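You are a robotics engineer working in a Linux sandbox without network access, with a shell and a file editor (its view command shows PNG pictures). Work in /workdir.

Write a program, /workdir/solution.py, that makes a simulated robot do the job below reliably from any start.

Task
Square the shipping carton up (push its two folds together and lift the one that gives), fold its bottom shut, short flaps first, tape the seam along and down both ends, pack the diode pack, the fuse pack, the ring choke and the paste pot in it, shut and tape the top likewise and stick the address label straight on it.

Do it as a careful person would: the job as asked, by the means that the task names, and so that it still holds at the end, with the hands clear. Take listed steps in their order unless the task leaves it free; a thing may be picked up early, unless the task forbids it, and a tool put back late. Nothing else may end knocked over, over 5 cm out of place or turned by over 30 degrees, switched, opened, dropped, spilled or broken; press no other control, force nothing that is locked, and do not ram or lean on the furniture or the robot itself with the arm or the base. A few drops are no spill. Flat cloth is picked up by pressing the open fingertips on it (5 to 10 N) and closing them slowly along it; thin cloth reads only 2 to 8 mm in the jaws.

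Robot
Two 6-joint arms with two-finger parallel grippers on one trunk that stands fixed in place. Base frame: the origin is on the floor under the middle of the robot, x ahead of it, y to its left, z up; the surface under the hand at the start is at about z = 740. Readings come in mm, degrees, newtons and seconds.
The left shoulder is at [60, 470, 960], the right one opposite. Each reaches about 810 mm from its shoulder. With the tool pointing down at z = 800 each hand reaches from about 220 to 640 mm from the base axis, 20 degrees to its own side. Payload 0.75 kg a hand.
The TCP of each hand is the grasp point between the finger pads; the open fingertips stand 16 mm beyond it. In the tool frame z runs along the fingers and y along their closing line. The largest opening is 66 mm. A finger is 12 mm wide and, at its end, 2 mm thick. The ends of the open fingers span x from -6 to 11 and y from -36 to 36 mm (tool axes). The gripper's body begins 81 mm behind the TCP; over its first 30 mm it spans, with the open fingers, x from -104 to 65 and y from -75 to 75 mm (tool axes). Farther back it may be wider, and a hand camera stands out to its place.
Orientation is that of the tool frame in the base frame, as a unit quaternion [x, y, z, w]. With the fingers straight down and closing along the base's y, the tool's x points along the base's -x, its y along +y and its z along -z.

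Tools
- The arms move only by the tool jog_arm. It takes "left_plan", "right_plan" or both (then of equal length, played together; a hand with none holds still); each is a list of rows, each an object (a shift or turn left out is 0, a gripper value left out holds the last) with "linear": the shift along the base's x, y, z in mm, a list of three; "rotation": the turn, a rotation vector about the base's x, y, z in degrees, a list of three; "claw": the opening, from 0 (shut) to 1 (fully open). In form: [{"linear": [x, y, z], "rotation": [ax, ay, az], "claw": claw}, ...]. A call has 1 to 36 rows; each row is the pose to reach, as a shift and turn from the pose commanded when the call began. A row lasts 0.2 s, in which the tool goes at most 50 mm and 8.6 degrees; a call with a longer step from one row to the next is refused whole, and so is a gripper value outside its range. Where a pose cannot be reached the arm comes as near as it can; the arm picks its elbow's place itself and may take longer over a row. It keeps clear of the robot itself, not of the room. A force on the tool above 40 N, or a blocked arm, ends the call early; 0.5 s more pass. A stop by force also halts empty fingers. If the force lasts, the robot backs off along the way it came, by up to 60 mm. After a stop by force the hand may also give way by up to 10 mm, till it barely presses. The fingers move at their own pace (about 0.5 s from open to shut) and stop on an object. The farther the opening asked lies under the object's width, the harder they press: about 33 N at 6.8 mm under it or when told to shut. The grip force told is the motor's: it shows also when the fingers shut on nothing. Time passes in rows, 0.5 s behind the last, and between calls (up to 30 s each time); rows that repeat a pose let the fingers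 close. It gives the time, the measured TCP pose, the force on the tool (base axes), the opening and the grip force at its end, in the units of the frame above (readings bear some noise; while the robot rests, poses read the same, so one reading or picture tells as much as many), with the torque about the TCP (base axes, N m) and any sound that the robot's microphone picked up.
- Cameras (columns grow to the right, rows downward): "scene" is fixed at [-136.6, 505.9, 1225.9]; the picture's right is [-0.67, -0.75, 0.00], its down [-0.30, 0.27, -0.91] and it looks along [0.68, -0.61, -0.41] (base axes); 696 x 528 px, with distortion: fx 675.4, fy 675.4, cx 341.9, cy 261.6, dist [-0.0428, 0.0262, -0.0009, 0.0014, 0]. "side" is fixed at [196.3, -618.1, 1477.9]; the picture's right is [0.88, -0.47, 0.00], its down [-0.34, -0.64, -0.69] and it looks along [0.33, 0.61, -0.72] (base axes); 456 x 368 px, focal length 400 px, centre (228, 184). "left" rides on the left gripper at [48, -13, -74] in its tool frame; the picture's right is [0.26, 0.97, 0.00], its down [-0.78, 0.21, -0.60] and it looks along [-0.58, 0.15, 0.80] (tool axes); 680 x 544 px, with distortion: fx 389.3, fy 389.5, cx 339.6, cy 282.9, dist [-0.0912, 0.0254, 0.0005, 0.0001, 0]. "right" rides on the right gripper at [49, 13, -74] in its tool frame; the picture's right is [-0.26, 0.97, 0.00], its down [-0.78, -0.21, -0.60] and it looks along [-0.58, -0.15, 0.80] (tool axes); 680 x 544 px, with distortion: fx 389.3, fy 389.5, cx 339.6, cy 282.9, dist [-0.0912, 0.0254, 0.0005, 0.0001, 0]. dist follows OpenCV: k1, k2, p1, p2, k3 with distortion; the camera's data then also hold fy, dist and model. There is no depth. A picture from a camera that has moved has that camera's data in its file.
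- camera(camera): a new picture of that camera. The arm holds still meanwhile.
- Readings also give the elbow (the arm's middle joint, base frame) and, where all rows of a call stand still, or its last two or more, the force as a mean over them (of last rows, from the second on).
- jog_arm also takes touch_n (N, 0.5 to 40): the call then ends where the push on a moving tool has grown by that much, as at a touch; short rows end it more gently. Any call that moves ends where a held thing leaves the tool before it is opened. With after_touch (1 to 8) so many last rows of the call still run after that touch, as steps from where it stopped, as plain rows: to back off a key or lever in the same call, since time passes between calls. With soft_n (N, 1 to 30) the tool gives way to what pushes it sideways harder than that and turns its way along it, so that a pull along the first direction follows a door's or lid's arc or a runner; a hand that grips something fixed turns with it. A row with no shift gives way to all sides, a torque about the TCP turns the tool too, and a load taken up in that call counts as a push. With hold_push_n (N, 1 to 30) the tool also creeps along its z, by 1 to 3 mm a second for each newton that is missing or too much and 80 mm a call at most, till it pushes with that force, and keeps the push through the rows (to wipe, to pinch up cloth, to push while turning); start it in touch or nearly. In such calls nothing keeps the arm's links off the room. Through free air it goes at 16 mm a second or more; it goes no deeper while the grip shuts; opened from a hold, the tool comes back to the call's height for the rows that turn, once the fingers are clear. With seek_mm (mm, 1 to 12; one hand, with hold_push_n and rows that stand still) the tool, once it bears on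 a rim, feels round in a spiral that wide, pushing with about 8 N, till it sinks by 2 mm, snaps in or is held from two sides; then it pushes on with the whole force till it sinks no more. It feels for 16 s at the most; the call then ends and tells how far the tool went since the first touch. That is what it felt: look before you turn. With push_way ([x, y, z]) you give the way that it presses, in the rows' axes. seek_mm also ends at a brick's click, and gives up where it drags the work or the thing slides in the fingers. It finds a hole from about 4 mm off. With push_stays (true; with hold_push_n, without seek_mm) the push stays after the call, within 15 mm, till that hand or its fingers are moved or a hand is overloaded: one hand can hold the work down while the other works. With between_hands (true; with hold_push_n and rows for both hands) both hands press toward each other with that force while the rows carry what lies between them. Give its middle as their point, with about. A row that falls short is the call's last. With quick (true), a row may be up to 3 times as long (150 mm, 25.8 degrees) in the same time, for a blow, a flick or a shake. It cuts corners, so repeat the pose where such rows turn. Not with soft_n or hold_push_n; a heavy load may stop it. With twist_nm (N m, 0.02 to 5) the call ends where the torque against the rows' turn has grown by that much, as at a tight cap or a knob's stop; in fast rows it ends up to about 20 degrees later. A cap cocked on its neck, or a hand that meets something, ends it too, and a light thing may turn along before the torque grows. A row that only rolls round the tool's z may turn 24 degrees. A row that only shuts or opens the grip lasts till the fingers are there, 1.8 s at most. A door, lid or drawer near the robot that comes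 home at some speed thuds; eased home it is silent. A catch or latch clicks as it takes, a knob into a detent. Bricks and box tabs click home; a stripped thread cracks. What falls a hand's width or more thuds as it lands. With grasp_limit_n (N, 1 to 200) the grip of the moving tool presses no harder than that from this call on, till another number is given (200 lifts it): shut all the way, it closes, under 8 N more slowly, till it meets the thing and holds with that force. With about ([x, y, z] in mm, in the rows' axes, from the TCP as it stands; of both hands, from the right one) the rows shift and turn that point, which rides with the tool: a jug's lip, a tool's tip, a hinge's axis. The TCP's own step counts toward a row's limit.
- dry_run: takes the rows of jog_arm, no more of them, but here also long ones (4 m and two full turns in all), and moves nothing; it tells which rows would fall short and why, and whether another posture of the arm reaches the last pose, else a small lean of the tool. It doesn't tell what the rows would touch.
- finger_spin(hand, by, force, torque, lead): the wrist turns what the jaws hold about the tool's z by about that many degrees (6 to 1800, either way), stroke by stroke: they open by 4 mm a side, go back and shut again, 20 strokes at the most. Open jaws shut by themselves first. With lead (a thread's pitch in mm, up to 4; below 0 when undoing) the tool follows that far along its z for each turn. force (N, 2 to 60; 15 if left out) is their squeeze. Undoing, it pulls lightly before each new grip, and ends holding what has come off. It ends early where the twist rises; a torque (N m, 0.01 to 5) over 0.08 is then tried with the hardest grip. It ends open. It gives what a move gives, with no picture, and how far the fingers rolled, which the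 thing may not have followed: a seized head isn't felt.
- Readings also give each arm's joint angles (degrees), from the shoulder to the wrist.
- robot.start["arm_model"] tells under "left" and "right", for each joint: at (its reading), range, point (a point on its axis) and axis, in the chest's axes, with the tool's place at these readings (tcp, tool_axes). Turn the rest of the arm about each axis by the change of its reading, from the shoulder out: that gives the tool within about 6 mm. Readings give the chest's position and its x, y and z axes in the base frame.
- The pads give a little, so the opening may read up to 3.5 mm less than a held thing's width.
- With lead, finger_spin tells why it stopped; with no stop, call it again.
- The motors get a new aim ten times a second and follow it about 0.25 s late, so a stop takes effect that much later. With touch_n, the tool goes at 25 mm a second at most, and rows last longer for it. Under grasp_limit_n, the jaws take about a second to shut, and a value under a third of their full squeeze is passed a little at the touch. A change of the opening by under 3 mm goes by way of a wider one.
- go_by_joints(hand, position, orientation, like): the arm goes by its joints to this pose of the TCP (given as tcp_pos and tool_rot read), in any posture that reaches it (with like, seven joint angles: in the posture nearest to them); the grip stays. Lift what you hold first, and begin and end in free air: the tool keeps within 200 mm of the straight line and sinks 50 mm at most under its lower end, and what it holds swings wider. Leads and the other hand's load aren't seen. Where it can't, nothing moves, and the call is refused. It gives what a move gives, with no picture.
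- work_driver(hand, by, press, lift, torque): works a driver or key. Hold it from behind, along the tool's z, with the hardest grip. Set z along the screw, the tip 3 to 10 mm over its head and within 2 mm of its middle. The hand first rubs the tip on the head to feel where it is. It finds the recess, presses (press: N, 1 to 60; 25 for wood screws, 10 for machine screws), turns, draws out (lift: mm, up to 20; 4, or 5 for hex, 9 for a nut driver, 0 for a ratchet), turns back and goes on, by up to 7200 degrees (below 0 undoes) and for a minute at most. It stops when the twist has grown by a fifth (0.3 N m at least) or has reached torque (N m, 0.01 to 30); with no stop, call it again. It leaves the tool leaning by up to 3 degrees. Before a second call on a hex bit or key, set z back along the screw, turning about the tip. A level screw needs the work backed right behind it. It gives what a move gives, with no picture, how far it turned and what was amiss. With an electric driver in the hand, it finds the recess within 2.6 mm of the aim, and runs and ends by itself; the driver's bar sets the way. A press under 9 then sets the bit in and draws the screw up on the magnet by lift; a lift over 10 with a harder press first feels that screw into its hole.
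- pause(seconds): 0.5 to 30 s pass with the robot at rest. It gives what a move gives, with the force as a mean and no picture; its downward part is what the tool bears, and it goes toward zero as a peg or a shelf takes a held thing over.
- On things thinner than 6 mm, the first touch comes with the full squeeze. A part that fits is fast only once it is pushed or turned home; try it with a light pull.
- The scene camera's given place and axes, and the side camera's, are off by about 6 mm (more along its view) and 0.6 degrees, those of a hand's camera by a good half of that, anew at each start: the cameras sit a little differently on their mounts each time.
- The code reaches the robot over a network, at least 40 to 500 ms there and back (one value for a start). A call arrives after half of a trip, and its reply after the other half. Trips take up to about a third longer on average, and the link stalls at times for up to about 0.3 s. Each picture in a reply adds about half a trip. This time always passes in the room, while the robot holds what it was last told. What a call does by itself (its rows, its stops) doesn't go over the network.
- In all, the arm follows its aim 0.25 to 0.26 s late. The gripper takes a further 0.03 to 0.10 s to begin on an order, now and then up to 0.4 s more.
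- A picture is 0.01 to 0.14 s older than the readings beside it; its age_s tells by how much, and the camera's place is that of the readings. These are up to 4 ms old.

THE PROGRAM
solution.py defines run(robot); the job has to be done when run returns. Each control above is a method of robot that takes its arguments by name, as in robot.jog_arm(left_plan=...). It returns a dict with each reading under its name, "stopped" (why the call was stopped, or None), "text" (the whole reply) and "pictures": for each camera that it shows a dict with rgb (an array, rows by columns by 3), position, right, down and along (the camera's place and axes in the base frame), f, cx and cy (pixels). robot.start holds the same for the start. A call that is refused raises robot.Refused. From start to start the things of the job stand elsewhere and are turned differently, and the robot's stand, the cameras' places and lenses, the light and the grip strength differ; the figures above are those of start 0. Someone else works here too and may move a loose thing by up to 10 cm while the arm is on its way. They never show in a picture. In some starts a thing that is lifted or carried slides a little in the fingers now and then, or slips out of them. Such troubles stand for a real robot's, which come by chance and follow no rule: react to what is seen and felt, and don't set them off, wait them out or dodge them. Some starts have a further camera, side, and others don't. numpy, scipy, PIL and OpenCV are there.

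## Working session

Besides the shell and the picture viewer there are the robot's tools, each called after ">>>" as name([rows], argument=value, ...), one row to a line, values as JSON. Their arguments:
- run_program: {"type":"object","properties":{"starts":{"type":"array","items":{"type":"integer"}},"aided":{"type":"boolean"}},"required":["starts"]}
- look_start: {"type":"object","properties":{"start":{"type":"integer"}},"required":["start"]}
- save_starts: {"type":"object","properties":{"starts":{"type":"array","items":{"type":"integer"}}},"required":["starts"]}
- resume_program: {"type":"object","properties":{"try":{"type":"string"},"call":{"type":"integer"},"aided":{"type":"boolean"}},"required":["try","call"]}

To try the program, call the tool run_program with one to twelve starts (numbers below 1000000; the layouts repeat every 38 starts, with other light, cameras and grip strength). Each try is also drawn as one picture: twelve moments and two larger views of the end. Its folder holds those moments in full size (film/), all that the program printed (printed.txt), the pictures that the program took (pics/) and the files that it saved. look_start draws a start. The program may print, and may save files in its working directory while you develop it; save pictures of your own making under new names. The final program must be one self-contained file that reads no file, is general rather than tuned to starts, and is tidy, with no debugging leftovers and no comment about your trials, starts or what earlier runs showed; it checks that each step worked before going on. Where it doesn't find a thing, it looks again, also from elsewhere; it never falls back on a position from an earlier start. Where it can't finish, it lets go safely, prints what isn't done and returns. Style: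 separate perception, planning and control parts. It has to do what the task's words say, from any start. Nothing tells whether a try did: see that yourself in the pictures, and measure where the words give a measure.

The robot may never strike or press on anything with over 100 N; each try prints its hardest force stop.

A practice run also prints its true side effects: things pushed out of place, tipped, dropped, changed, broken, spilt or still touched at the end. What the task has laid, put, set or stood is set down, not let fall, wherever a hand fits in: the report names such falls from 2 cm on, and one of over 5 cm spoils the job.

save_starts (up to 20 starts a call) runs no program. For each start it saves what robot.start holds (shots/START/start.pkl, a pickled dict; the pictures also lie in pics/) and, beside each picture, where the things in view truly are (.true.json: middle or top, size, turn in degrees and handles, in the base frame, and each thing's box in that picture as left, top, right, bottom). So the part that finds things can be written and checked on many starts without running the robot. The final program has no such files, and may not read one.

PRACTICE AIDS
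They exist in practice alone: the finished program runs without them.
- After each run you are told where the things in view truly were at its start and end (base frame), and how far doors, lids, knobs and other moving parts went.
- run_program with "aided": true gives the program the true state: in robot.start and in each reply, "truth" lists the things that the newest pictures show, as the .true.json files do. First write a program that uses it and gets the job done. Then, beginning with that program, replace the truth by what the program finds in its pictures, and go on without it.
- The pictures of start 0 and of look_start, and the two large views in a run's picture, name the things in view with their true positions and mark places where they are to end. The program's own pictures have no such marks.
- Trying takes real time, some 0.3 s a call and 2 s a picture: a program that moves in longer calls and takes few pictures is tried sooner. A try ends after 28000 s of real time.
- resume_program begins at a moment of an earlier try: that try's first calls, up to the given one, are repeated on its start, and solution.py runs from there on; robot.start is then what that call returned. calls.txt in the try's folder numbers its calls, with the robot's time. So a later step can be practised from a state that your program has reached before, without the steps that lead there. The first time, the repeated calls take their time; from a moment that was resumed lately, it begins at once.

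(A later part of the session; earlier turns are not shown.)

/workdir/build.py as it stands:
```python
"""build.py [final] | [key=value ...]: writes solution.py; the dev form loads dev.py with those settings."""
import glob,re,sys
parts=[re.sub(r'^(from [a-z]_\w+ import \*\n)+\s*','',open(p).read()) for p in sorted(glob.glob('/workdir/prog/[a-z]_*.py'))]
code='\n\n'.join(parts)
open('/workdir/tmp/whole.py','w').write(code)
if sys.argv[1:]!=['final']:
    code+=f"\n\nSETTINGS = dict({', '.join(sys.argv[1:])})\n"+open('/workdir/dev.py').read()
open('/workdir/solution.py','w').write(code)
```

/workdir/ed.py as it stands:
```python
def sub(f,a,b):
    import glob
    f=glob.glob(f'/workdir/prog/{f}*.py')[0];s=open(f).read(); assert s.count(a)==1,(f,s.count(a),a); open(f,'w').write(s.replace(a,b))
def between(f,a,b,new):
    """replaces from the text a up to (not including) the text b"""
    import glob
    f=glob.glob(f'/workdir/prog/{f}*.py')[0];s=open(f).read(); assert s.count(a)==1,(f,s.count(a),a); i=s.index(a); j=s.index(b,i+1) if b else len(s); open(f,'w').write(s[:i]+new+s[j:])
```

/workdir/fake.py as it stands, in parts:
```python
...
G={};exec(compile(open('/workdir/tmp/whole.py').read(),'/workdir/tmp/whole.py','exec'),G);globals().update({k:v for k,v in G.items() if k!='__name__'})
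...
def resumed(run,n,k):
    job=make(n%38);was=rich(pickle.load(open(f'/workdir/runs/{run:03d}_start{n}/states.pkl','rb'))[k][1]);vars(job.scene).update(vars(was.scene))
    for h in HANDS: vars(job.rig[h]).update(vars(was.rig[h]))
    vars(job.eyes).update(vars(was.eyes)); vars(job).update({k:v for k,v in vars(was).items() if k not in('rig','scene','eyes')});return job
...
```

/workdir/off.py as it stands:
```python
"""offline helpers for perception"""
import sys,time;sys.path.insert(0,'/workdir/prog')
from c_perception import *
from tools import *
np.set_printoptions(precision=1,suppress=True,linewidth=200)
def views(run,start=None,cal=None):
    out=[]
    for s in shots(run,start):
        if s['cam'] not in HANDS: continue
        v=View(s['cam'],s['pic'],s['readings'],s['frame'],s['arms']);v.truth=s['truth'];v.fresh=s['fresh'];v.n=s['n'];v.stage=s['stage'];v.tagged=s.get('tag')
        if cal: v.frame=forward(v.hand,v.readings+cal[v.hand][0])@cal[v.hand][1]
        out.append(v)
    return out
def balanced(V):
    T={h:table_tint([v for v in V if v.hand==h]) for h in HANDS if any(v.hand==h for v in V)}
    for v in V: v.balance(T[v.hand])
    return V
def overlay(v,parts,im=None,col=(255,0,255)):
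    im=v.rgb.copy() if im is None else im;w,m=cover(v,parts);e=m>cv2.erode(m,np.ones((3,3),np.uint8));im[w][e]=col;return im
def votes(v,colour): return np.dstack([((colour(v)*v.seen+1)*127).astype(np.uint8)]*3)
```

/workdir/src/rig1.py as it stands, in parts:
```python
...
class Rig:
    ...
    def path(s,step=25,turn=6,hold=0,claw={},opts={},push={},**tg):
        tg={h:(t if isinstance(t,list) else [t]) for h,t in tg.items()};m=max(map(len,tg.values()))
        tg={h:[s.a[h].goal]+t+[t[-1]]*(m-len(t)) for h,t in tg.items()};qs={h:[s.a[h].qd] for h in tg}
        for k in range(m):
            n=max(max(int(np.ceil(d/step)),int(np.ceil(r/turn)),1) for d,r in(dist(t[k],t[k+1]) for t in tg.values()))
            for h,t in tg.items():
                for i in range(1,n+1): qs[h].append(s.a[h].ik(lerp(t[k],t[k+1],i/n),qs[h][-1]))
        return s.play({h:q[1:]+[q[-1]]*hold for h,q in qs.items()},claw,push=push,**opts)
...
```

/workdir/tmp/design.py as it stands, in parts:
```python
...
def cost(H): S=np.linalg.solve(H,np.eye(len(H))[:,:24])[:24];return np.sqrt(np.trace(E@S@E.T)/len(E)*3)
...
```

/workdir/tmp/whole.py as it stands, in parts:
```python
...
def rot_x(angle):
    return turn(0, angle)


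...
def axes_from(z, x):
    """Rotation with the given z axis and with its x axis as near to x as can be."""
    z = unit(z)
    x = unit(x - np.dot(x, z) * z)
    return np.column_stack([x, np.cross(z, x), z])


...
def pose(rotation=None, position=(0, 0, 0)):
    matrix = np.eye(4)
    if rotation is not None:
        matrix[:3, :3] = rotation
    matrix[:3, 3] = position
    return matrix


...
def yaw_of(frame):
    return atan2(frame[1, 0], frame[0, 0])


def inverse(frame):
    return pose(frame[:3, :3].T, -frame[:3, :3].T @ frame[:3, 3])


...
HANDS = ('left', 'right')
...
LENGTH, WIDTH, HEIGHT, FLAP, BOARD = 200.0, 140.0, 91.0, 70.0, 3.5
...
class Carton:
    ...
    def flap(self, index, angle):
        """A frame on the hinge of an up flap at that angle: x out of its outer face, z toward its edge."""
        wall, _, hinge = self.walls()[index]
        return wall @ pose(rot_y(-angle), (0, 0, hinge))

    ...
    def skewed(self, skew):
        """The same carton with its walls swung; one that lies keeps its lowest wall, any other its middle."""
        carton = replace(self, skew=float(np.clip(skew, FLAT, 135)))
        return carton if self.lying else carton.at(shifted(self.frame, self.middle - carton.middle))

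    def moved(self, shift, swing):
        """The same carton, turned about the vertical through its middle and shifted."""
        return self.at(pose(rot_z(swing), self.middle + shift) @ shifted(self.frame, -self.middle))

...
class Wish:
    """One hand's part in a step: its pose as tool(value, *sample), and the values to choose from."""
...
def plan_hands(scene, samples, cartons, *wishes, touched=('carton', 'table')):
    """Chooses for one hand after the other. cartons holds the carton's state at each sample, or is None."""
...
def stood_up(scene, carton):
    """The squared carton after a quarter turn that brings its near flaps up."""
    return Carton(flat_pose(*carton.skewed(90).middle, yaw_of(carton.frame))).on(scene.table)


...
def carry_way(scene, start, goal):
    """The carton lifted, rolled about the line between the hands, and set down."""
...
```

View /workdir/runs/053_start0/film.png

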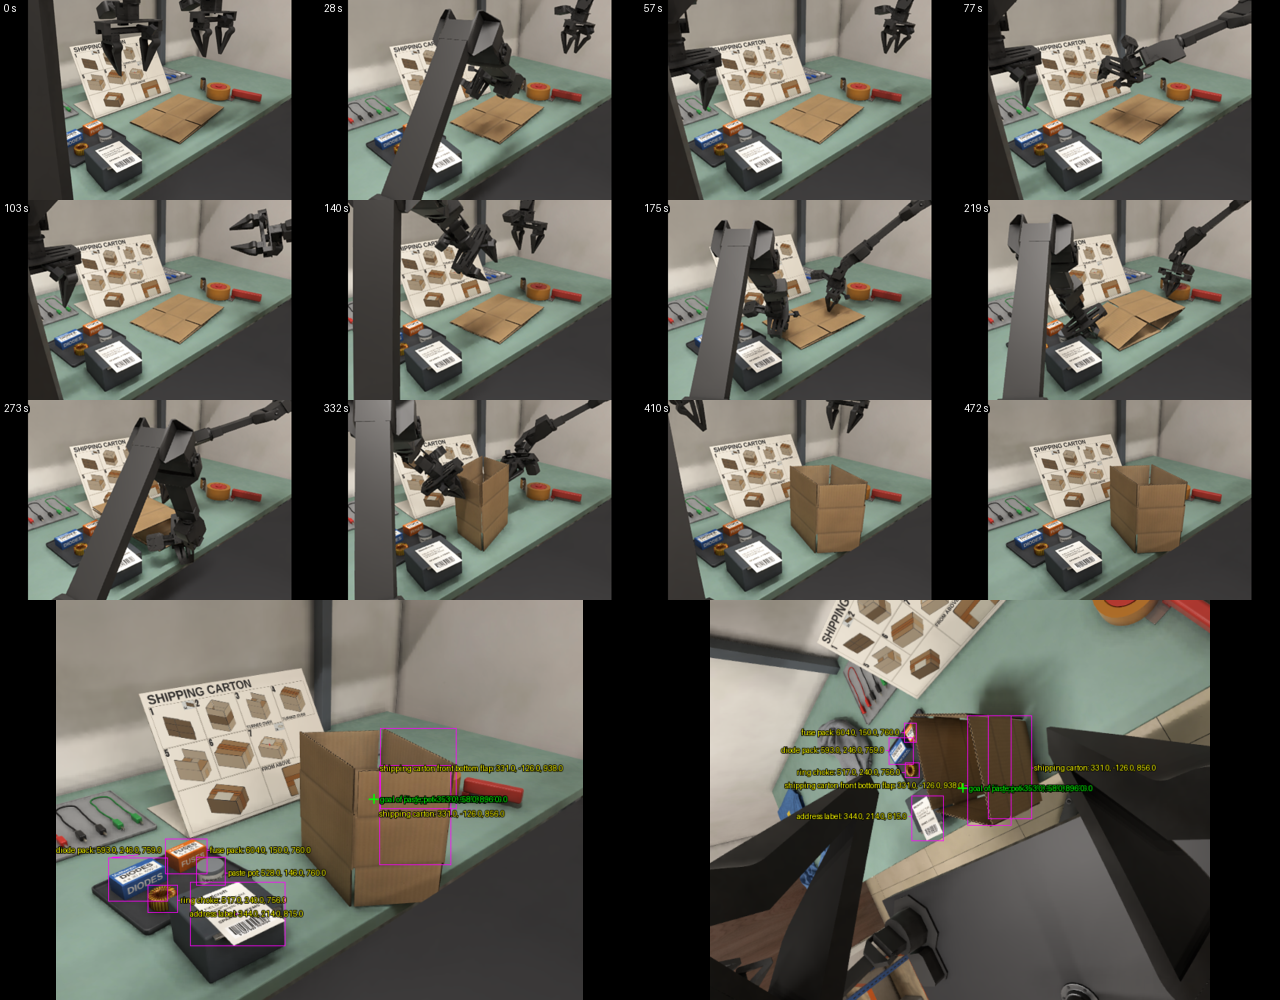

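```bash
cd /workdir && cut -c1-200 runs/053_start0/trace.txt | sed -n 14,26p; python sv.py 53 0 130 150 0.5; cat prog/c_perception.py | sed -n 150,402p
```

```text
132 t341 stand_up>see>see_carton>look>travel |l [366 116 1114] e[1 1 1] F[6 -5 1] g66 bw=113 rw=67 c[390 -49 856]y-67t90
134 t350 stand_up>see>see_carton>look>travel |r [351 -174 1114] e[0 -1 2] F[0 1 -5] g66 lw=67 c[390 -49 856]y-67t90
136 t355 fold_short_flaps>approach>travel |l [422 107 984] e[1 1 1] F[0 0 4] g0 lw=67 c[390 -49 856]y-67t90
137 t359 fold_short_flaps>approach>travel |r [499 -174 989] e[1 -1 -1] F[-9 -5 -2] g0 lw=67 c[390 -49 856]y-67t90
140 t361 fold_short_flaps>approach>move |l [420 77 949] e[-1 0 1] F[-8 6 0] g0 |r [507 -162 948] e[1 -2 0] F[2 0 4] g0 lw=67 c[390 -49 856]y-67t90
141 t362 fold_short_flaps>approach>settle |l [422 76 948] e[0 -1 0] F[-7 5 1] g0 |r [506 -159 947] e[0 0 -1] F[6 3 2] g0 lw=67 c[390 -49 856]y-67t90
142 t364 fold_short_flaps>move |l [425 57 948] e[3 0 0] F[-8 8 0] g0 |r [507 -139 949] e[1 1 2] F[-10 -8 -2] g0 lw=67 rbf=2 c[390 -50 856]y-66t90
143 t365 fold_short_flaps>move |l [422 27 942] e[-1 -2 -2] F[-10 10  1] g0 |r [508 -115 948] e[3 -2 4] F[-10 -9  1] g0 bbf=-2 lw=49 rbf=6 c[356 -72 856]y-39t90
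144 t367 fold_short_flaps>move |l [422  7 924] e[-1 -2 -2] F[-9 8 1] g0 |r [503 -87 926] e[-2 4 -1] F[-10 -9  0] g0 lw=60 rbf=2 c[ 341 -115  856]y-14t90
145 t368 fold_short_flaps>move |l [424  1 901] e[2 1 -3] F[1 0 4] g0 |r [506 -82 900] e[1 -1 -2] F[1 0 4] g0 lw=69 rbf=2 c[ 331 -127  856]y-15t90
146 t370 fold_short_flaps>move |l [427  8 876] e[5 5 -4] F[1 1 4] g0 |r [507 -91 876] e[3 -5 -2] F[1 1 3] g0 lw=70 rbf=2 c[ 330 -128  856]y-15t90
147 t371 fold_short_flaps>move |l [428 20 858] e[5 6 -5] F[2 -1 4] g0 |r [511 -97 873] e[5 -2 11] F[10 8 8] g0 lw=70 c[ 331 -134  858]y-16t90
149 t387 fold_short_flaps>move |l [424  7 923] e[1 -2 -3] F[10 -10 -3] g0 |r [504 -90 922] e[0 1 -5] F[2 2 -6] g0 lw=72 c[ 331 -126  856]y-18t90
    spots = spots[(spots[:, 2] > table + 25) & (np.abs(spots[:, 0] - 760) < 200)]
    rng = np.random.default_rng(0)
    trials = [(a, unit(np.cross(b - a, c - a) + 1e-9)) for a, b, c in rng.choice(spots, (300, 3))]
    members = [np.abs((spots - point) @ normal) < 3 for point, normal in trials if 0.3 < abs(normal[2]) < 0.7]
    printed = spots[max(members, key=np.sum)]
    normal = np.linalg.svd(printed - printed.mean(0), full_matrices=False)[2][2]
    frame = pose(axes_from(normal * np.sign(normal[2]), Z), printed.mean(0))
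    across = np.percentile(apply(inverse(frame), printed)[:, 1], (0.5, 99.5))
    foot = (table - frame[2, 3]) / frame[2, 0]
    spare = max((420 - np.ptp(across)) / 2, 0) + 15
    return [block(frame, (foot - 20, across[0] - spare, -40), (foot + 305, across[1] + spare, 0))]


# Each colour function tells for each pixel whether it speaks for the thing (1) or against it (-1).
BOARD_TINT, TAPE_TINT, RED_TINT, GREY_TINT = (0.39, -0.27), (0.62, -0.74), (1.2, -0.03), (0.16, 0.1)


def board_colour(view):
    unsure = np.maximum(view.like(TAPE_TINT, 0.35), view.like(RED_TINT, 0.5))
    return np.minimum(2 * view.like(BOARD_TINT, 0.23) - 1 + unsure, 1) * view.above(-1.6)


def red_colour(view):
    return 2 * view.like(RED_TINT, 0.6) * view.above(-2.2) - 1


def paper(view):
    return view.like((0.2, 0.05), 0.13) * view.above(0.12)


def label_colour(view):
    return 2 * cv2.morphologyEx(paper(view), cv2.MORPH_CLOSE, np.ones((7, 7), np.uint8)) - 1


def dark_colour(view):
    return view.like(GREY_TINT, 0.11) * (1 - view.above(-0.3)) - view.like((0, 0), 0.09)


def bench_colour(view):
    unsure = np.maximum.reduce([view.like(BOARD_TINT, 0.15), view.like(TAPE_TINT, 0.35), view.like(RED_TINT, 0.6)])
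    return 2 * view.like((0, 0), 0.1) * view.above(-1) - 1 + unsure


def tape_colour(view):
    return 2 * view.like(TAPE_TINT, 0.3) - 1


def pack_colour(tint):
    def colour(view):
        own = view.like(tint, 0.62) * view.above(-2.2)
        close = cv2.dilate(cv2.erode(own, np.ones((3, 3), np.uint8)), np.ones((45, 45), np.uint8))
        printed = np.maximum(own, paper(view) * close)
        return 2 * cv2.morphologyEx(printed, cv2.MORPH_CLOSE, np.ones((7, 7), np.uint8)) - 1
    return colour


def choke_colour(view):
    wire = view.like((0.62, -1.15), 0.55) * view.above(-2)
    return 2 * cv2.morphologyEx(wire, cv2.MORPH_CLOSE, np.ones((7, 7), np.uint8)) - 1


def pot_colour(view):
    return 2 * view.like(GREY_TINT, 0.1) * view.above(-0.55) - 1


def disc(centre, radius, heights):
    return np.array([(centre[0] + radius * cos(a), centre[1] + radius * sin(a), z) for a in range(0, 360, 20) for z in heights])


def brick(low, high):
    return corners(block(WORLD, low, high))


@dataclass
class Looks:
    """How a rigid thing shows: its colour, convex parts in its frame, and the height of its outline."""
    colour: object
    parts: list
    height: float
    period: int = 360
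    good_fit: float = 0.5

    @property
    def centre(self):
        return np.append(np.mean([part[:, :2].mean(0) for part in self.parts], axis=0), 0)

    def centred(self):
        return replace(self, parts=[part - self.centre for part in self.parts])


def pack_looks(name, tint):
    return Looks(pack_colour(tint), [corners(standing(WORLD, GOODS[name]))], GOODS[name][2] * 0.7, 180)


LOOKS = {'diode pack': pack_looks('diode pack', (-0.6, 0.75)), 'fuse pack': pack_looks('fuse pack', (1.15, -0.85)),
         'ring choke': Looks(choke_colour, [np.vstack([disc((0, 0), 23, (6, 16)), disc((0, 0), 18, (0, 22))])], 14, 10),
         'paste pot': Looks(pot_colour, [disc((0, 0), 23, (8, 30))], 25, 10),
         'label': Looks(label_colour, [corners(standing(WORLD, np.append(LABEL_SIZE, 0.3)))], 0, 180),
         'tray': Looks(dark_colour, [corners(standing(WORLD, TRAY_SIZE))], 8, 180),
         'gun': Looks(red_colour, [disc((-107, 59), 36.7, (23.5,)), brick((-296, 22, -14), (-167, 42, 13))], 15),
         'flat carton': Looks(board_colour, [corners(solid) for solid in flat_carton(WORLD).blocks()], 6, 180)}


def cover(view, parts):
    """A window of the picture and the mask, in it, of the convex parts."""
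    outlines = [view.project(part) for part in parts]
    spread = np.vstack(outlines)
    low = np.clip(spread.min(0) - 12, 0, np.subtract(PICTURE, 1)).astype(int)
    high = np.clip(spread.max(0) + 12, low + 1, PICTURE).astype(int)
    mask = np.zeros((high - low)[::-1], np.uint8)
    for outline in outlines:
        cv2.fillConvexPoly(mask, cv2.convexHull(((outline - low) * 8).astype(np.int32)), 1, cv2.LINE_8, 3)
    return np.s_[low[1]:high[1], low[0]:high[0]], mask


def fit(views, colour, shape, steps, rounds=6):
    """The values, sought from zero on, at which the parts shape(values) cover the colour best.

    Also returns how well they do: the agreement just inside and outside the outline, from -1 to 1.
    """
    maps = [(colour(view) * view.seen).astype(np.float32) for view in views]

    def score(values):
        parts = shape(values)
        covers = [cover(view, parts) for view in views]
        return sum(cv2.mean(votes[window], mask)[0] * cv2.countNonZero(mask) for votes, (window, mask) in zip(maps, covers))

    values, steps = np.zeros(len(steps)), np.array(steps, float)
    best = score(values)
    for _ in range(rounds):
        for _ in range(8):
            start = values
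            for step in np.diag(steps)[steps > 0]:
                for trial in (values + step, values - step):
                    if (found := score(trial)) > best:
                        values, best = trial, found
                        break
            if values is start:
                break
            if (found := score(2 * values - start)) > best:
                values, best = 2 * values - start, found
        steps /= 2
    inside, outside = [], []
    for view, votes in zip(views, maps):
        window, mask = cover(view, shape(values))
        rim, seen = np.ones((11, 11), np.uint8), view.seen[window]
        inside.append(votes[window][seen & (mask > cv2.erode(mask, rim))])
        outside.append(votes[window][seen & (mask < cv2.dilate(mask, rim))])
    inside, outside = np.concatenate(inside), np.concatenate(outside)
    return values, (inside.mean() - outside.mean()) / 2 if min(len(inside), len(outside)) > 250 else -1.0


def nudged(frame, values):
    """The frame shifted along x and y, turned about the vertical, and raised."""
    return pose(rot_z(values[2]) @ frame[:3, :3], frame[:3, 3] + (values[0], values[1], values[3] if len(values) > 3 else 0))


def search(views, looks, near, reach, swing):
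    """The likeliest place within reach and swing of the frame near, from a map as seen from above."""
    cell, size = 4.0, max(np.abs(np.vstack(looks.parts)[:, :2]).max() * 1.42, 30) + 16
    half, border = int(size / cell), int((reach + size) / cell) + 1
    grid = np.arange(-border, border + 1) * cell
    plane = near[:3, 3] + np.dstack([*np.meshgrid(grid, grid), np.full((len(grid),) * 2, looks.height)])
    votes = counts = 0
    for view in views:
        pixels = view.project(plane).astype(np.float32)
        votes = votes + cv2.remap((looks.colour(view) * view.seen).astype(np.float32), pixels, None, cv2.INTER_LINEAR)
        counts = counts + cv2.remap(view.seen.astype(np.float32), pixels, None, cv2.INTER_LINEAR)
    above = (votes / (counts + 0.3)).astype(np.float32)
    found = []
    for turned in np.arange(-min(swing, looks.period / 2), min(swing, looks.period / 2 - 1) + 1, 10):
        mask = np.zeros((2 * half + 1,) * 2, np.uint8)
        for part in looks.parts:
            outline = (part @ (rot_z(turned) @ near[:3, :3]).T)[:, :2] / cell + half
            cv2.fillConvexPoly(mask, cv2.convexHull(outline.round().astype(np.int32)), 1)
        rim = cv2.dilate(mask, np.ones((7, 7), np.uint8)) - mask
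        match = cv2.matchTemplate(above, (mask / mask.sum() - 0.7 * rim / rim.sum()).astype(np.float32), cv2.TM_CCORR)
        _, best, _, corner = cv2.minMaxLoc(match)
        found.append((best, *(np.array(corner) + half - border) * cell, turned))
    return nudged(near, max(found)[1:])


def locate(views, name, near, reach=130, swing=180, rise=0):
    """The frame of a rigid thing and how well it fits; with rise its height is measured too."""
    if not views:
        return near, -1.0
    looks, centre = LOOKS[name].centred(), pose(None, LOOKS[name].centre)
    start = search(views, looks, near @ centre, reach, swing) if reach else near @ centre
    values, quality = fit(views, looks.colour, lambda v: [apply(nudged(start, v), part) for part in looks.parts],
                          (6, 6, 4 * (looks.period > 10), rise), 5)
    return nudged(start, values) @ inverse(centre), quality


def giving_way(views, middle):
    """The flat carton's frame with x toward the fold that gives: the slots of its upper side lie nearer the other."""
    def light(along):
        slot = [(along, side * across, 11) for side in (-1, 1) for across in range(55, 111, 2)]
        lines = [np.concatenate([seen_values(view, view.light, apply(middle, np.add(slot, shift * X))) for view in views])
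                 for shift in range(-6, 7)]
        return min(line.mean() if len(line) > 10 else np.nan for line in lines)
    return middle @ flat_pose(0, 0, 0, 180) if light(30) < light(-30) - 0.25 else middle


def locate_carton(views, carton, flaps=()):
    """The carton as the views show it, and how well it fits; the named up flaps are measured too."""
    def changed(start, values):
        return replace(start, frame=nudged(start.frame, values[:3]),
                       up=tuple(np.clip(start.up + values[4:], -60, 92).tolist())).skewed(start.skew + values[3])

    def fitted(start, steps, rounds):
        values, quality = fit(views, board_colour, lambda v: [corners(solid) for solid in changed(start, v).blocks()], steps, rounds)
        return changed(start, values), quality

    rough, _ = fitted(carton, (32, 32, 8, 0, 0, 0, 0, 0), 3)
    return fitted(rough, (4, 4, 2, 8 * carton.loose, *(16 * (k in flaps) for k in range(4))), 5)


def disagreement(view, carton):
    """The share of the carton's image that shows something else, or cardboard that reaches out of that image."""
    window, part = cover(view, [corners(solid) for solid in carton.blocks()])
    mask, margin = np.zeros(PICTURE[::-1], np.uint8), np.ones((25, 25), np.uint8)
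    mask[window] = part
    votes = board_colour(view) * view.seen
    _, patches = cv2.connectedComponents(cv2.morphologyEx((votes > 0.5).astype(np.uint8), cv2.MORPH_OPEN, margin[:11, :11]))
    own = np.isin(patches, patches[(mask > 0) & (patches > 0)])
    wrong = ((votes < -0.5) & (cv2.erode(mask, margin) > 0)) | (own & (cv2.dilate(mask, margin) == 0))
    return wrong.sum() / (((mask > 0) & view.seen).sum() + 30000)


def find_edge(views, table):
    """A frame on the bench's near edge, with x pointing inward."""
    ends = np.array([(280, -650, table), (280, 250, table)])

    def parts(values):
        edge = ends + np.outer((values[0] + values[1], values[0] - values[1]), X)
        return [np.array([point + depth * X for point in pair for depth in (0, 330 - point[0])])
                for pair in itertools.pairwise(np.linspace(*edge, 7))]

    values, _ = fit(views, bench_colour, parts, (16, 8), 4)
    return flat_pose(280 + values[0], -200, table, atan2(values[1], 450))


def seen_values(view, image, points):
    """The image's values at those of the points that the view sees."""
    pixels = view.project(points).round().astype(int)
    columns, rows = pixels[((pixels >= 0) & (pixels < PICTURE)).all(1)].T
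    return image[rows, columns][view.seen[rows, columns]]


def share_of(views, colour, points):
    """In what share of the points, as far as the views see them, the colour shows."""
    votes = np.concatenate([seen_values(view, colour(view), points) for view in views])
    return np.mean(votes > 0) if len(votes) > len(points) / 4 else np.nan
```

View /workdir/tmp/a.png

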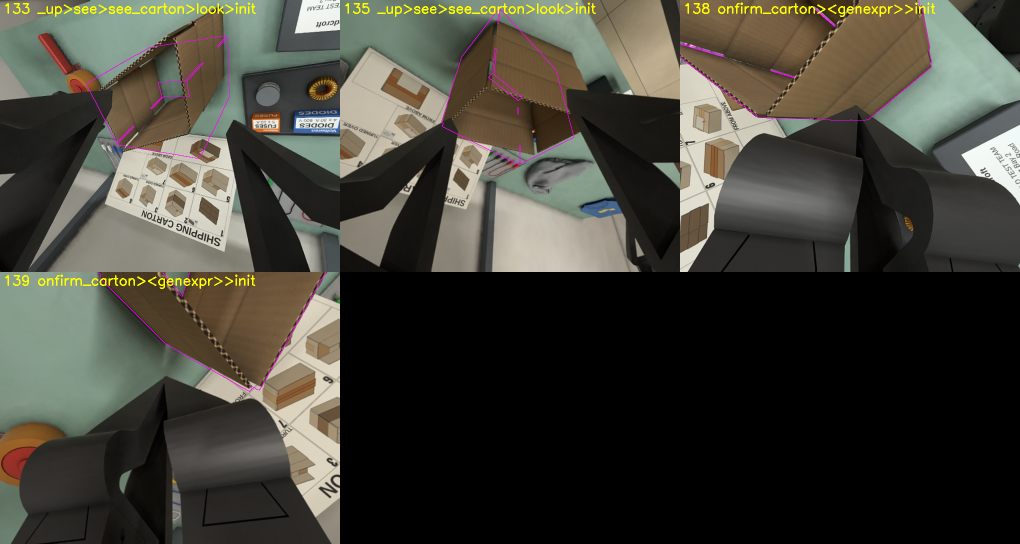

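```bash
cd /workdir && cat prog/d_planning.py; cat fake.py; sed -n 95,211p prog/a_geometry.py
```

```text
from b_models import *


# ======================================================================================
# Planning: clearances, free ways, and the choice among ways to hold the hand
# ======================================================================================

JOINT_WEIGHT = np.array([1.5, 1.5, 1.2, 0.5, 0.6, 0.3])
AMPLE = 20.0           # a margin beyond which one way is as safe as another
STANDOFF = 45.0
FREE_ELBOW, LOADED_ELBOW = 48.0, 62.0    # a straighter arm reads its own weight as an overload


def block_gaps(centres, radii, blocks):
    """For each posture the least distance between its balls and the blocks."""
    least = np.full(centres.shape[:-2], np.inf)
    if centres.size == 0:
        return least
    cloud = centres.reshape(-1, 3)
    low, high = cloud.min(0) - 120, cloud.max(0) + 120
    for frame, half in blocks:
        reach = np.abs(frame[:3, :3]) @ half
        if (frame[:3, 3] - reach < high).all() and (frame[:3, 3] + reach > low).all():
            beyond = np.abs((centres - frame[:3, 3]) @ frame[:3, :3]) - half
            outside = np.maximum(beyond, 0)
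            distance = np.sqrt(np.einsum('...i,...i', outside, outside))
            least = np.minimum(least, (np.where(distance > 0, distance, -5) - radii).min(-1))
    return least


def ball_gaps(centres, radii, others, other_radii):
    """For each posture the least distance between its balls and some other balls."""
    square = (centres ** 2).sum(-1)[..., None] + (others ** 2).sum(-1) - 2 * centres @ others.T
    return ((np.sqrt(np.maximum(square, 0)) - other_radii).min(-1) - radii).min(-1)


def joint_margin(joints, elbow=FREE_ELBOW):
    """How far each posture keeps from the joints' ends, the wrist's singularity and a straight elbow."""
    low = JOINT_LOW + (0, 0, elbow - 12, 0, 6, 0)
    return np.nan_to_num(np.minimum(joints - low, JOINT_HIGH - joints).min(-1) - 5, nan=-99)


@dataclass
class Reach:
    """What a hand has to keep clear of along a row of poses.

    The whole hand clears the blocks; only its body clears those of near, which holds a list of
    blocks for each pose; other holds the other arm's balls for each pose.
    """
    hand: str
    blocks: list
    near: list = None
    gap: float = 0
    load: np.ndarray = field(default_factory=lambda: NO_BALLS)
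    elbow: float = FREE_ELBOW
    other: list = None

    def margins(self, ways, steps=None):
        """The least margin, in mm or degrees, of each of several equally long rows of tool poses."""
        joints = postures(self.hand, np.array(ways))
        margin = joint_margin(joints, self.elbow).min(-1)
        margin[np.nan_to_num(np.abs(np.diff(joints, axis=1))).max((1, 2), initial=0) > 150] = -99
        chosen = np.flatnonzero(margin > -10)
        front = np.vstack([finger_balls(round(self.gap)), self.load])
        for column, step in enumerate(steps or range(joints.shape[1])):
            centres, radii = arm_balls(self.hand, joints[chosen, column], np.vstack([front, body_balls(self.hand)]))
            gaps = block_gaps(centres, radii, self.blocks)
            if self.near:
                gaps = np.minimum(gaps, block_gaps(centres[:, len(front):], radii[len(front):], self.near[step]))
            if self.other:
                gaps = np.minimum(gaps, ball_gaps(centres, radii, *self.other[step]))
            margin[chosen] = np.minimum(margin[chosen], gaps)
            chosen = chosen[margin[chosen] > -10]
        return margin

    def best(self, tool, samples, options, standoff=0):
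        """Of the options, each a cost and a value, the one whose poses tool(value, *sample) leave most margin.

        The hand comes in and leaves along its fingers by standoff. Returns the margin less the
        cost, and the function tool with that value filled in.
        """
        steps = [0, *range(len(samples)), len(samples) - 1]
        backs = np.zeros((len(steps), 1))
        backs[[0, -1]] = standoff
        kept = slice(None) if standoff else slice(1, -1)
        best, options = (-np.inf, -np.inf, None), sorted(options, key=lambda option: option[0])
        for first in range(0, len(options), 24):
            costs, values = zip(*options[first:first + 24])
            if AMPLE - costs[0] <= best[0]:
                break
            ways = np.array([[tool(value, *sample) for sample in samples] for value in values])[:, steps]
            ways[..., :3, 3] -= backs * ways[..., :3, 2]
            margins = self.margins(ways[:, kept], steps[kept])
            scores = np.where(margins < 0, margins - 10, np.maximum(np.minimum(margins, AMPLE) - costs, margins / 10))
            pick = int(np.argmax(scores + margins / 100))
            best = max(best, (scores[pick], margins[pick], values[pick]), key=lambda found: found[:2])
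        return best[0], functools.partial(tool, best[2])


def free_way(hand, start, goal, tool_balls, blocks, other, rng, berth=20.0):
    """Postures to pass through from start to goal; the berth shrinks only where an end lies closer."""
    def gaps(joints):
        centres, radii = arm_balls(hand, joints, tool_balls)
        return np.minimum(block_gaps(centres, radii, blocks), ball_gaps(centres, radii, *other))

    def span(difference):
        return np.linalg.norm(difference * JOINT_WEIGHT, axis=-1)

    ends = np.array([start, goal])
    end_gaps = gaps(ends)

    def clear(a, b):
        joints = np.linspace(a, b, int(span(b - a) / 2) + 2)[1:]
        needed = np.minimum(berth, (end_gaps - 1 + 1.5 * span(joints[:, None] - ends)).min(1))
        return gaps(joints) > needed

    def grow(tree, toward):
        """Extends the tree; tells whether it grew and whether it got there."""
        nearest = int(np.argmin(span(np.array([node for node, _ in tree]) - toward)))
        node = tree[nearest][0]
        free = clear(node, toward)
        count = len(free) if free.all() else int(np.argmin(free)) - 1
        if count > 0:
            tree.append((node + (toward - node) * count / len(free), nearest))
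        return count > 0, count == len(free)

    def to_root(tree):
        index, nodes = len(tree) - 1, []
        while index is not None:
            node, index = tree[index]
            nodes.append(node)
        return nodes

    def shortened(way):
        for _ in range(40):
            along = np.append(0, np.cumsum(span(np.diff(way, axis=0))))
            cut = np.sort(rng.uniform(-0.15, 1.15, 2).clip(0, 1)) * along[-1]
            a, b = np.array([np.interp(cut, along, joint) for joint in way.T]).T
            if ((along > cut[0]) & (along < cut[1])).any() and clear(a, b).all():
                way = np.vstack([way[along < cut[0]], a, b, way[along > cut[1]]])
        return way

    if clear(start, goal).all():
        return ends
    trees = ([(start, None)], [(goal, None)])
    low = np.maximum(ends.min(0) - (25, 55, 10, 50, 50, 50), np.minimum(JOINT_LOW + (10, 10, 50, 10, 16, 10), ends.min(0)))
    high = np.minimum(ends.max(0) + (25, 10, 45, 50, 50, 50), np.maximum(JOINT_HIGH - 10, ends.max(0)))
    for attempt in range(300):
        first, second = trees[attempt % 2], trees[1 - attempt % 2]
        nearby = (first[rng.integers(len(first))][0] + rng.normal(0, 9, 6) / JOINT_WEIGHT).clip(low, high)
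        if grow(first, nearby if attempt % 6 > 3 else low + rng.random(6) * (high - low))[0] and grow(second, first[-1][0])[1]:
            return shortened(np.array(to_root(trees[0])[::-1] + to_root(trees[1])[1:]))
    if berth > 6:
        return free_way(hand, start, goal, tool_balls, blocks, other, rng, berth / 2)
    raise Trouble(f'no free way for the {hand} arm')


def joint_rows(hand, way):
    """The way cut into postures that lie one row apart."""
    rows = []
    for a, b in zip(way, way[1:]):
        for count in itertools.count(max(int(np.abs(b - a).max() / 10), 1)):
            part = np.linspace(a, b, count + 1)
            tools = [forward(hand, joints) for joints in part]
            if (np.max([apart(p, q) for p, q in zip(tools, tools[1:])], axis=0) < (30, 6.5)).all():
                break
        rows += list(part[1:])
    return rows
"""Offline stand-in for the robot: the arms simply go where they are told."""
import sys,pickle,time,traceback,os
os.system('cd /workdir; cp solution.py tmp/keep.py; python build.py final; cp tmp/keep.py solution.py') if __name__=='__main__' and 'nobuild' not in os.environ else 0
G={};exec(compile(open('/workdir/tmp/whole.py').read(),'/workdir/tmp/whole.py','exec'),G);globals().update({k:v for k,v in G.items() if k!='__name__'})
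np.set_printoptions(precision=1,suppress=True,linewidth=200)
LAY=pickle.load(open('/workdir/tmp/layouts.pkl','rb'))
class Fake:
    class Refused(Exception): pass
    def __init__(s,n): s.start=pickle.load(open(f'/workdir/shots/{n}/start.pkl','rb'))
COUNT=dict(calls=0,rows=0,pics=0);VERBOSE='v' in os.environ
def play(self,rows,gaps=None,pushes=None):
    n=max(map(len,rows.values()));COUNT['calls']+=(n+35)//36;COUNT['rows']+=n
    for h,w in rows.items():
        a=self[h];w=np.array(w);m=joint_margin(w).min()
        if m<-3: print('   margin',h,round(m),w[joint_margin(w).argmin()].round(),[f.name for f in traceback.extract_stack()[-5:-2]])
        tools=[a.aim(q,0,np.zeros(6)) for q in np.vstack([a.target,w])]
        d=np.max([apart(p,q) for p,q in zip(tools,tools[1:])],axis=0)
        if d[0]>48 or d[1]>8.3: print('   step',h,d,[f.name for f in traceback.extract_stack()[-5:-2]])
        a.target=w[-1];a.readings=w[-1]-a.offsets
        if gaps and h in gaps: a.opening=gaps[h];a.gap=gaps[h] or 40
    self.heard+='rip'
def picture(self,c): COUNT['pics']+=1
def feel_down(self,*hands): self.move(**{h:shifted(self[h].goal,-6*Z) for h in hands})
Rig.play=play;Rig.picture=picture;Rig.wait=lambda s,t:None;Rig.feel_down=feel_down
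def truth(n):
    T=LAY[n];F={}
    def fr(k,z,dy=0): return flat_pose(*T[k]['centre'][:2],z,T[k]['yaw']+dy)
    F['flat carton']=fr('c',740)@pose(None,(70,0,0))
    F['label']=fr('address label',815,90) if 'address label' in T else fr('label feeder',815,90)@pose(None,(-26,0,0)) if 'label feeder' in T else flat_pose(344,214,815,0)
    have=[k for k in GOODS if k in T]
    off={'diode pack':(-42,38),'fuse pack':(55,38),'ring choke':(-45,-38),'paste pot':(50,-38)}
    F['tray']=fr('goods tray',740) if 'goods tray' in T else fr(have[0],740)@pose(None,(*(-np.array(off[have[0]])),0)) if have else flat_pose(560,200,740,-83)
    for k in GOODS: F[k]=fr(k,745) if k in T else F['tray']@pose(None,(*off[k],5))
    if 'red tape gun' in T: F['gun']=fr('red tape gun',769)@pose(None,(142.6,-47.5,0))
    else: F['gun']=flat_pose(480,min(flat_carton(F['flat carton']).points()[:,1].min()-95,-440),769,8)@pose(None,(142.6,-47.5,0))
    F['card']=[block(flat_pose(*(np.array(T['carton leaflet']['centre'][:2])-(96,0) if 'carton leaflet' in T else (680,-110)),740,0)@pose(rot_y(30)),(0,-225,-20),(40,225,305))]
    F['edge']=flat_pose({3:278,9:222,15:230,16:284,27:228,34:272}.get(n,260),-200,740,0)
    return F
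def make(n):
    F=truth(n);job=Job(Fake(n))
    def cal(): job.scene.card=F['card']
    job.calibrate=cal
    def find(self,name,near,hands,reach=130,swing=180,rise=0,distance=340,wanted=2,views=()):
        views=[];first=job.scene.carton is None
        for (side,far),hand in zip(VIEWPOINTS,itertools.cycle(hands)):
            views+=self.look(hand,apply(near,LOOKS[name].centre),side,66,distance*far)
            if len(views)>=wanted: return (F[name] if first else near),views
        raise Trouble('cannot look at '+name)
    Eyes.find=find
    G['locate']=lambda views,name,near,*a:(F[name] if job.scene.carton is None else near,1)
    G['locate_carton']=lambda views,c,*a:(c,1 if views else -1)
    G['find_edge']=lambda *a:F['edge'];G['giving_way']=lambda v,m:m;G['share_of']=lambda *a:1
    for k in dir(Eyes):
        if k.startswith('confirm'): setattr(Eyes,k,lambda *a,**k:COUNT.update(pics=COUNT['pics']+1))
    return job
def rich(x):
    if isinstance(x,tuple) and len(x)==3 and isinstance(x[0],str) and x[0]=='@':
        o=object.__new__(G[x[1]]); vars(o).update({k:rich(v) for k,v in x[2].items()}); return o
    if isinstance(x,dict): return {k:rich(v) for k,v in x.items()}
    if isinstance(x,list): return [rich(v) for v in x]
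    return x
def resumed(run,n,k):
    job=make(n%38);was=rich(pickle.load(open(f'/workdir/runs/{run:03d}_start{n}/states.pkl','rb'))[k][1]);vars(job.scene).update(vars(was.scene))
    for h in HANDS: vars(job.rig[h]).update(vars(was.rig[h]))
    vars(job.eyes).update(vars(was.eyes)); vars(job).update({k:v for k,v in vars(was).items() if k not in('rig','scene','eyes')});return job
def gaps(job,h):
    a=job.rig[h];c,r=arm_balls(h,a.target,a.tool_balls());o=job.rig[OTHER[h]].balls()
    return a.target.round(),{k:round(float(block_gaps(c,r,v))) for k,v in job.scene.solids().items() if block_gaps(c,r,v)<40},round(float(ball_gaps(c,r,*o)))
def where(c): return f'({c.middle[0]:.0f},{c.middle[1]:.0f},{yaw_of(c.frame):.0f})' if c is not None else ''
if __name__=='__main__':
    for k in ('drag','draw','carry'):
        def w(self,goal,f=getattr(Job,k),k=k):
            LOG.append(k+where(goal));return f(self,goal)
        setattr(Job,k,w)
    for n in map(int,sys.argv[1:]):
        job=make(n);t0=time.process_time();LOG=[]
        for k in COUNT: COUNT[k]=0
        for k,(name,stage) in enumerate(job.stages()):
            t=time.process_time()
            try: stage()
            except Exception as e:
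                print(n,'FAIL',k,name,LOG,traceback.format_exc(limit=-3) if not isinstance(e,Trouble) or VERBOSE else (e,[f.name for f in traceback.extract_tb(e.__traceback__)[1:]]));pickle.dump(G['vars'](job.scene) if 0 else 0,open('/dev/null','wb'));break
            LOG.append(f'[{k}:{time.process_time()-t:.0f}s]')
        else: print(n,'ok',' '.join(LOG),COUNT,f'{time.process_time()-t0:.0f}s')
    """Tool axes: fingers down, the wrist leaning toward the azimuth; at roll 0 the camera is below."""
    return rot_z(azimuth) @ rot_y(lean) @ np.diag([1.0, -1.0, -1.0]) @ rot_z(roll)


def pose(rotation=None, position=(0, 0, 0)):
    matrix = np.eye(4)
    if rotation is not None:
        matrix[:3, :3] = rotation
    matrix[:3, 3] = position
    return matrix


def flat_pose(x, y, z, yaw):
    return pose(rot_z(yaw), (x, y, z))


def yaw_of(frame):
    return atan2(frame[1, 0], frame[0, 0])


def inverse(frame):
    return pose(frame[:3, :3].T, -frame[:3, :3].T @ frame[:3, 3])


def apply(frame, points):
    return np.asarray(points, float) @ frame[:3, :3].T + frame[:3, 3]


def shifted(frame, shift):
    return pose(frame[:3, :3], frame[:3, 3] + shift)


def backed(tool, length):
    """The tool's pose drawn back along its fingers."""
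    return shifted(tool, -length * tool[:3, 2])


def blend(start, end, share):
    rotation = from_rotvec(share * to_rotvec(end[:3, :3] @ start[:3, :3].T)) @ start[:3, :3]
    return pose(rotation, start[:3, 3] + share * (end[:3, 3] - start[:3, 3]))


def apart(a, b):
    """Distance and angle between two poses."""
    cosine = (np.trace(a[:3, :3].T @ b[:3, :3]) - 1) / 2
    return np.linalg.norm(a[:3, 3] - b[:3, 3]), np.degrees(np.arccos(np.clip(cosine, -1, 1)))


HANDS = ('left', 'right')
OTHER = {'left': 'right', 'right': 'left'}
SIDE = {'left': -1, 'right': 1}
SHOULDER = {'left': np.array([60.0, 470, 960]), 'right': np.array([60.0, -470, 960])}
UPPER_ARM = np.array([59.55, 0, 300])
FOREARM, WRIST_TO_TCP, FULL_GAP = 300.0, 199.75, 66.0
JOINT_LOW = np.array([-175, -104, 2, -175, 0, -175.0])    # the wrist is kept on one side of its singularity
JOINT_HIGH = np.array([175, 70, 178, 175, 126, 175.0])
FINGERTIP = np.array([3, 0, 16.0])


def links(hand, joints):
    """Rotations behind each joint, the elbow and the wrist, for one posture or a stack of them."""
    joints = np.asarray(joints, float)
    rotations, rotation = [], np.eye(3)
    for k, axis in enumerate((2, 1, 1, 2, 1, 2)):
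        rotation = rotation @ turn(axis, joints[..., k] * (SIDE[hand] if axis == 2 else 1))
        rotations.append(rotation)
    elbow = SHOULDER[hand] + rotations[1] @ UPPER_ARM
    return rotations, elbow, elbow + FOREARM * rotations[2][..., 2]


def forward(hand, joints):
    rotations, _, wrist = links(hand, joints)
    return pose(rotations[5], wrist + WRIST_TO_TCP * rotations[5][:, 2])


def joint_axes(hand, joints):
    """A point on each joint's axis, the axes' directions, and the TCP."""
    r, elbow, wrist = links(hand, joints)
    side = SIDE[hand]
    points = np.array([SHOULDER[hand], SHOULDER[hand], elbow, wrist, wrist, wrist])
    axes = np.array([side * r[0][:, 2], r[1][:, 1], r[2][:, 1], side * r[3][:, 2], r[4][:, 1], side * r[5][:, 2]])
    return points, axes, wrist + WRIST_TO_TCP * r[5][:, 2]


def jacobian(hand, joints):
    """The TCP's motion, in metres and radians, for a radian of each joint."""
    points, axes, tcp = joint_axes(hand, joints)
    return np.vstack([np.cross(axes, tcp - points).T / 1000, axes.T])


def postures(hand, tools):
    """Joint angles for a stack of tool poses; rows of NaN where a pose is out of reach."""
    tools = np.asarray(tools, float)
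    wrist = tools[..., :3, 3] - WRIST_TO_TCP * tools[..., :3, 2] - SHOULDER[hand]
    upper, crook = np.linalg.norm(UPPER_ARM), atan2(UPPER_ARM[0], UPPER_ARM[2])
    cosine = ((wrist ** 2).sum(-1) - upper ** 2 - FOREARM ** 2) / (2 * upper * FOREARM)
    bend = np.degrees(np.arccos(np.where(np.abs(cosine) <= 1, cosine, np.nan)))
    swing = atan2(wrist[..., 1], wrist[..., 0])
    pitch = (atan2(np.hypot(wrist[..., 0], wrist[..., 1]), wrist[..., 2])
             - atan2(FOREARM * sin(bend), upper + FOREARM * cos(bend)))
    m = np.swapaxes(rot_z(swing) @ rot_y(pitch + bend), -1, -2) @ tools[..., :3, :3]
    side = SIDE[hand]
    return np.stack([side * swing, pitch - crook, bend + crook, side * atan2(m[..., 1, 2], m[..., 0, 2]),
                     np.degrees(np.arccos(np.clip(m[..., 2, 2], -1, 1))),
                     side * atan2(m[..., 2, 1], -m[..., 2, 0])], -1)


def with_tip_at(rotation, point, tip=FINGERTIP):
    """Tool pose that puts a point of the fingers on a point in the room."""
    return pose(rotation, point - rotation @ np.asarray(tip, float))


def touching(rotation, point, normal, gap=0.0):
    """Tool pose whose foremost fingertip corner lies in the face through point with that normal."""
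    local = rotation.T @ normal
    lead = 5 * abs(local[0]) + (gap / 2 + 2) * abs(local[1])
    return with_tip_at(rotation, point + lead * normal)
```

```bash
cd /workdir && python - <<'E'
from ed import *
between('d_s',"def plan_pinch(","def reaching_scores",'''@functools.cache
def pinches(index):
    """Grips on the edge of a flap, in its frame, each with a cost."""
    return [(abs(along) / 20 + abs(slant) / 15, pose(rot_x(slant) @ axes_from(-Z, side * Y), (BOARD / 2, along, FLAP - 15)))
            for along in ((0,) if index < 2 else (0, -40, 40)) for slant in (0, -18, 18, -35, 35, -50, 50) for side in (-1, 1)]


def plan_pinch(scene, way):
    """One hand holds a flap that stands straight out, and leads the carton along the way."""
    start = way[0]

    def tool(grip, carton):
        return carton.frame @ grip

    options = [(cost + 2 * (index < 2), inverse(start.frame) @ start.flap(index, 0) @ grip) for index in range(4)
               if abs(start.up[index]) < 15 and start.flap(index, 0)[2, 3] > scene.table + 40 for cost, grip in pinches(index)]
    cartons = way[::2]
    return max((plan_hands(scene, [(carton,) for carton in cartons], cartons, Wish(hand, tool, options, 30)) for hand in HANDS[::-1]),
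               key=lambda plan: plan.score)


''')
E
python build.py final; cat > tmp/t1.py <<'E'
import sys; sys.path.insert(0,'/workdir')
from fake import *
job=resumed(52,0,4); sc=job.scene; c=sc.carton.skewed(90)
sc.tray=None; sc.goods={}; sc.feeder=None; sc.label=None; sc.gun=None
G['Scene'].solids0=G['Scene'].solids
G['Scene'].solids=lambda s:{k:v for k,v in s.solids0().items() if k!='unseen'}
for yaw in (-110,-90,-70):
  for x in (400,450,500):
    row=[]
    for y in (-40,-120,-200,-280):
        s=c.moved(np.array([x,y,0])-c.middle*(1,1,0),yaw-yaw_of(c.frame))
        best=None
        for dx in (0,-50):
            g=stood_up(sc,s).moved(dx*X,0); way=carry_way(sc,s,g); p=plan_pinch(sc,way)
            if best is None or p.score>best[0].score: best=(p,dx,way)
        p,dx,way=best; h=list(p.tools)[0]; gr=p.tools[h].args[0]
        row.append(f'{p.score:4.0f}{h[0]} dx{dx} {gr[:2,3].round().astype(int)} z{gr[:3,2].round(1)}')
    print(yaw,x,' | '.join(row))
E
time python tmp/t1.py
```

```text
-110 400    3l dx-50 [-40  72] z[ 0.8 -0.  -0.6] |    1r dx-50 [102   0] z[-0.  -0.8 -0.6] |    1r dx-50 [102   0] z[-0.  -0.8 -0.6] |    8r dx-50 [-102    0] z[-0.  -0.6 -0.8]
-110 450    9r dx-50 [ 0 72] z[-0.3  0.  -1. ] |   11r dx-50 [102   0] z[-0.  -0.6 -0.8] |   11r dx-50 [102   0] z[-0.  -0.6 -0.8] |   11r dx0 [ 0 72] z[-0.  0. -1.]
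-110 500    8r dx-50 [ 0 72] z[-0.6  0.  -0.8] |    9r dx-50 [ 0 72] z[-0.3  0.  -1. ] |    9r dx0 [ 0 72] z[-0.3  0.  -1. ] |   11r dx-50 [ 0 72] z[-0.  0. -1.]
-90 400  -13r dx-50 [102   0] z[-0.  -0.6 -0.8] |  -12l dx-50 [-40  72] z[ 0.8 -0.  -0.6] |  -13r dx-50 [102   0] z[-0.  -0.8 -0.6] |    2r dx-50 [ 0 72] z[ 0.8 -0.  -0.6]
-90 450    7r dx-50 [40 72] z[-0.3  0.  -1. ] |    9r dx-50 [ 0 72] z[-0.3  0.  -1. ] |   11r dx-50 [ 0 72] z[-0.  0. -1.] |   11r dx0 [ 0 72] z[-0.  0. -1.]
-90 500  -12r dx-50 [ 0 72] z[-0.6  0.  -0.8] |    7r dx-50 [40 72] z[-0.3  0.  -1. ] |   15r dx0 [40 72] z[-0.8  0.  -0.6] |   15r dx0 [40 72] z[-0.8  0.  -0.6]
-70 400   13r dx-50 [40 72] z[-0.8  0.  -0.6] |   14r dx0 [40 72] z[-0.8  0.  -0.6] |   14r dx0 [40 72] z[-0.8  0.  -0.6] |   15r dx0 [40 72] z[-0.8  0.  -0.6]
-70 450    8l dx-50 [ 0 72] z[ 0.6 -0.  -0.8] |   15r dx-50 [40 72] z[-0.8  0.  -0.6] |   15r dx-50 [40 72] z[-0.8  0.  -0.6] |   16r dx-50 [40 72] z[-0.6  0.  -0.8]
-70 500    6l dx-50 [-40  72] z[ 0.6 -0.  -0.8] |    4l dx-50 [-40  72] z[ 0.8 -0.  -0.6] |    8r dx-50 [ 0 72] z[-0.6  0.  -0.8] |   16r dx-50 [ 0 72] z[-0.6  0.  -0.8]
real	0m5.797s
user	0m5.794s
sys	0m0.153s
```

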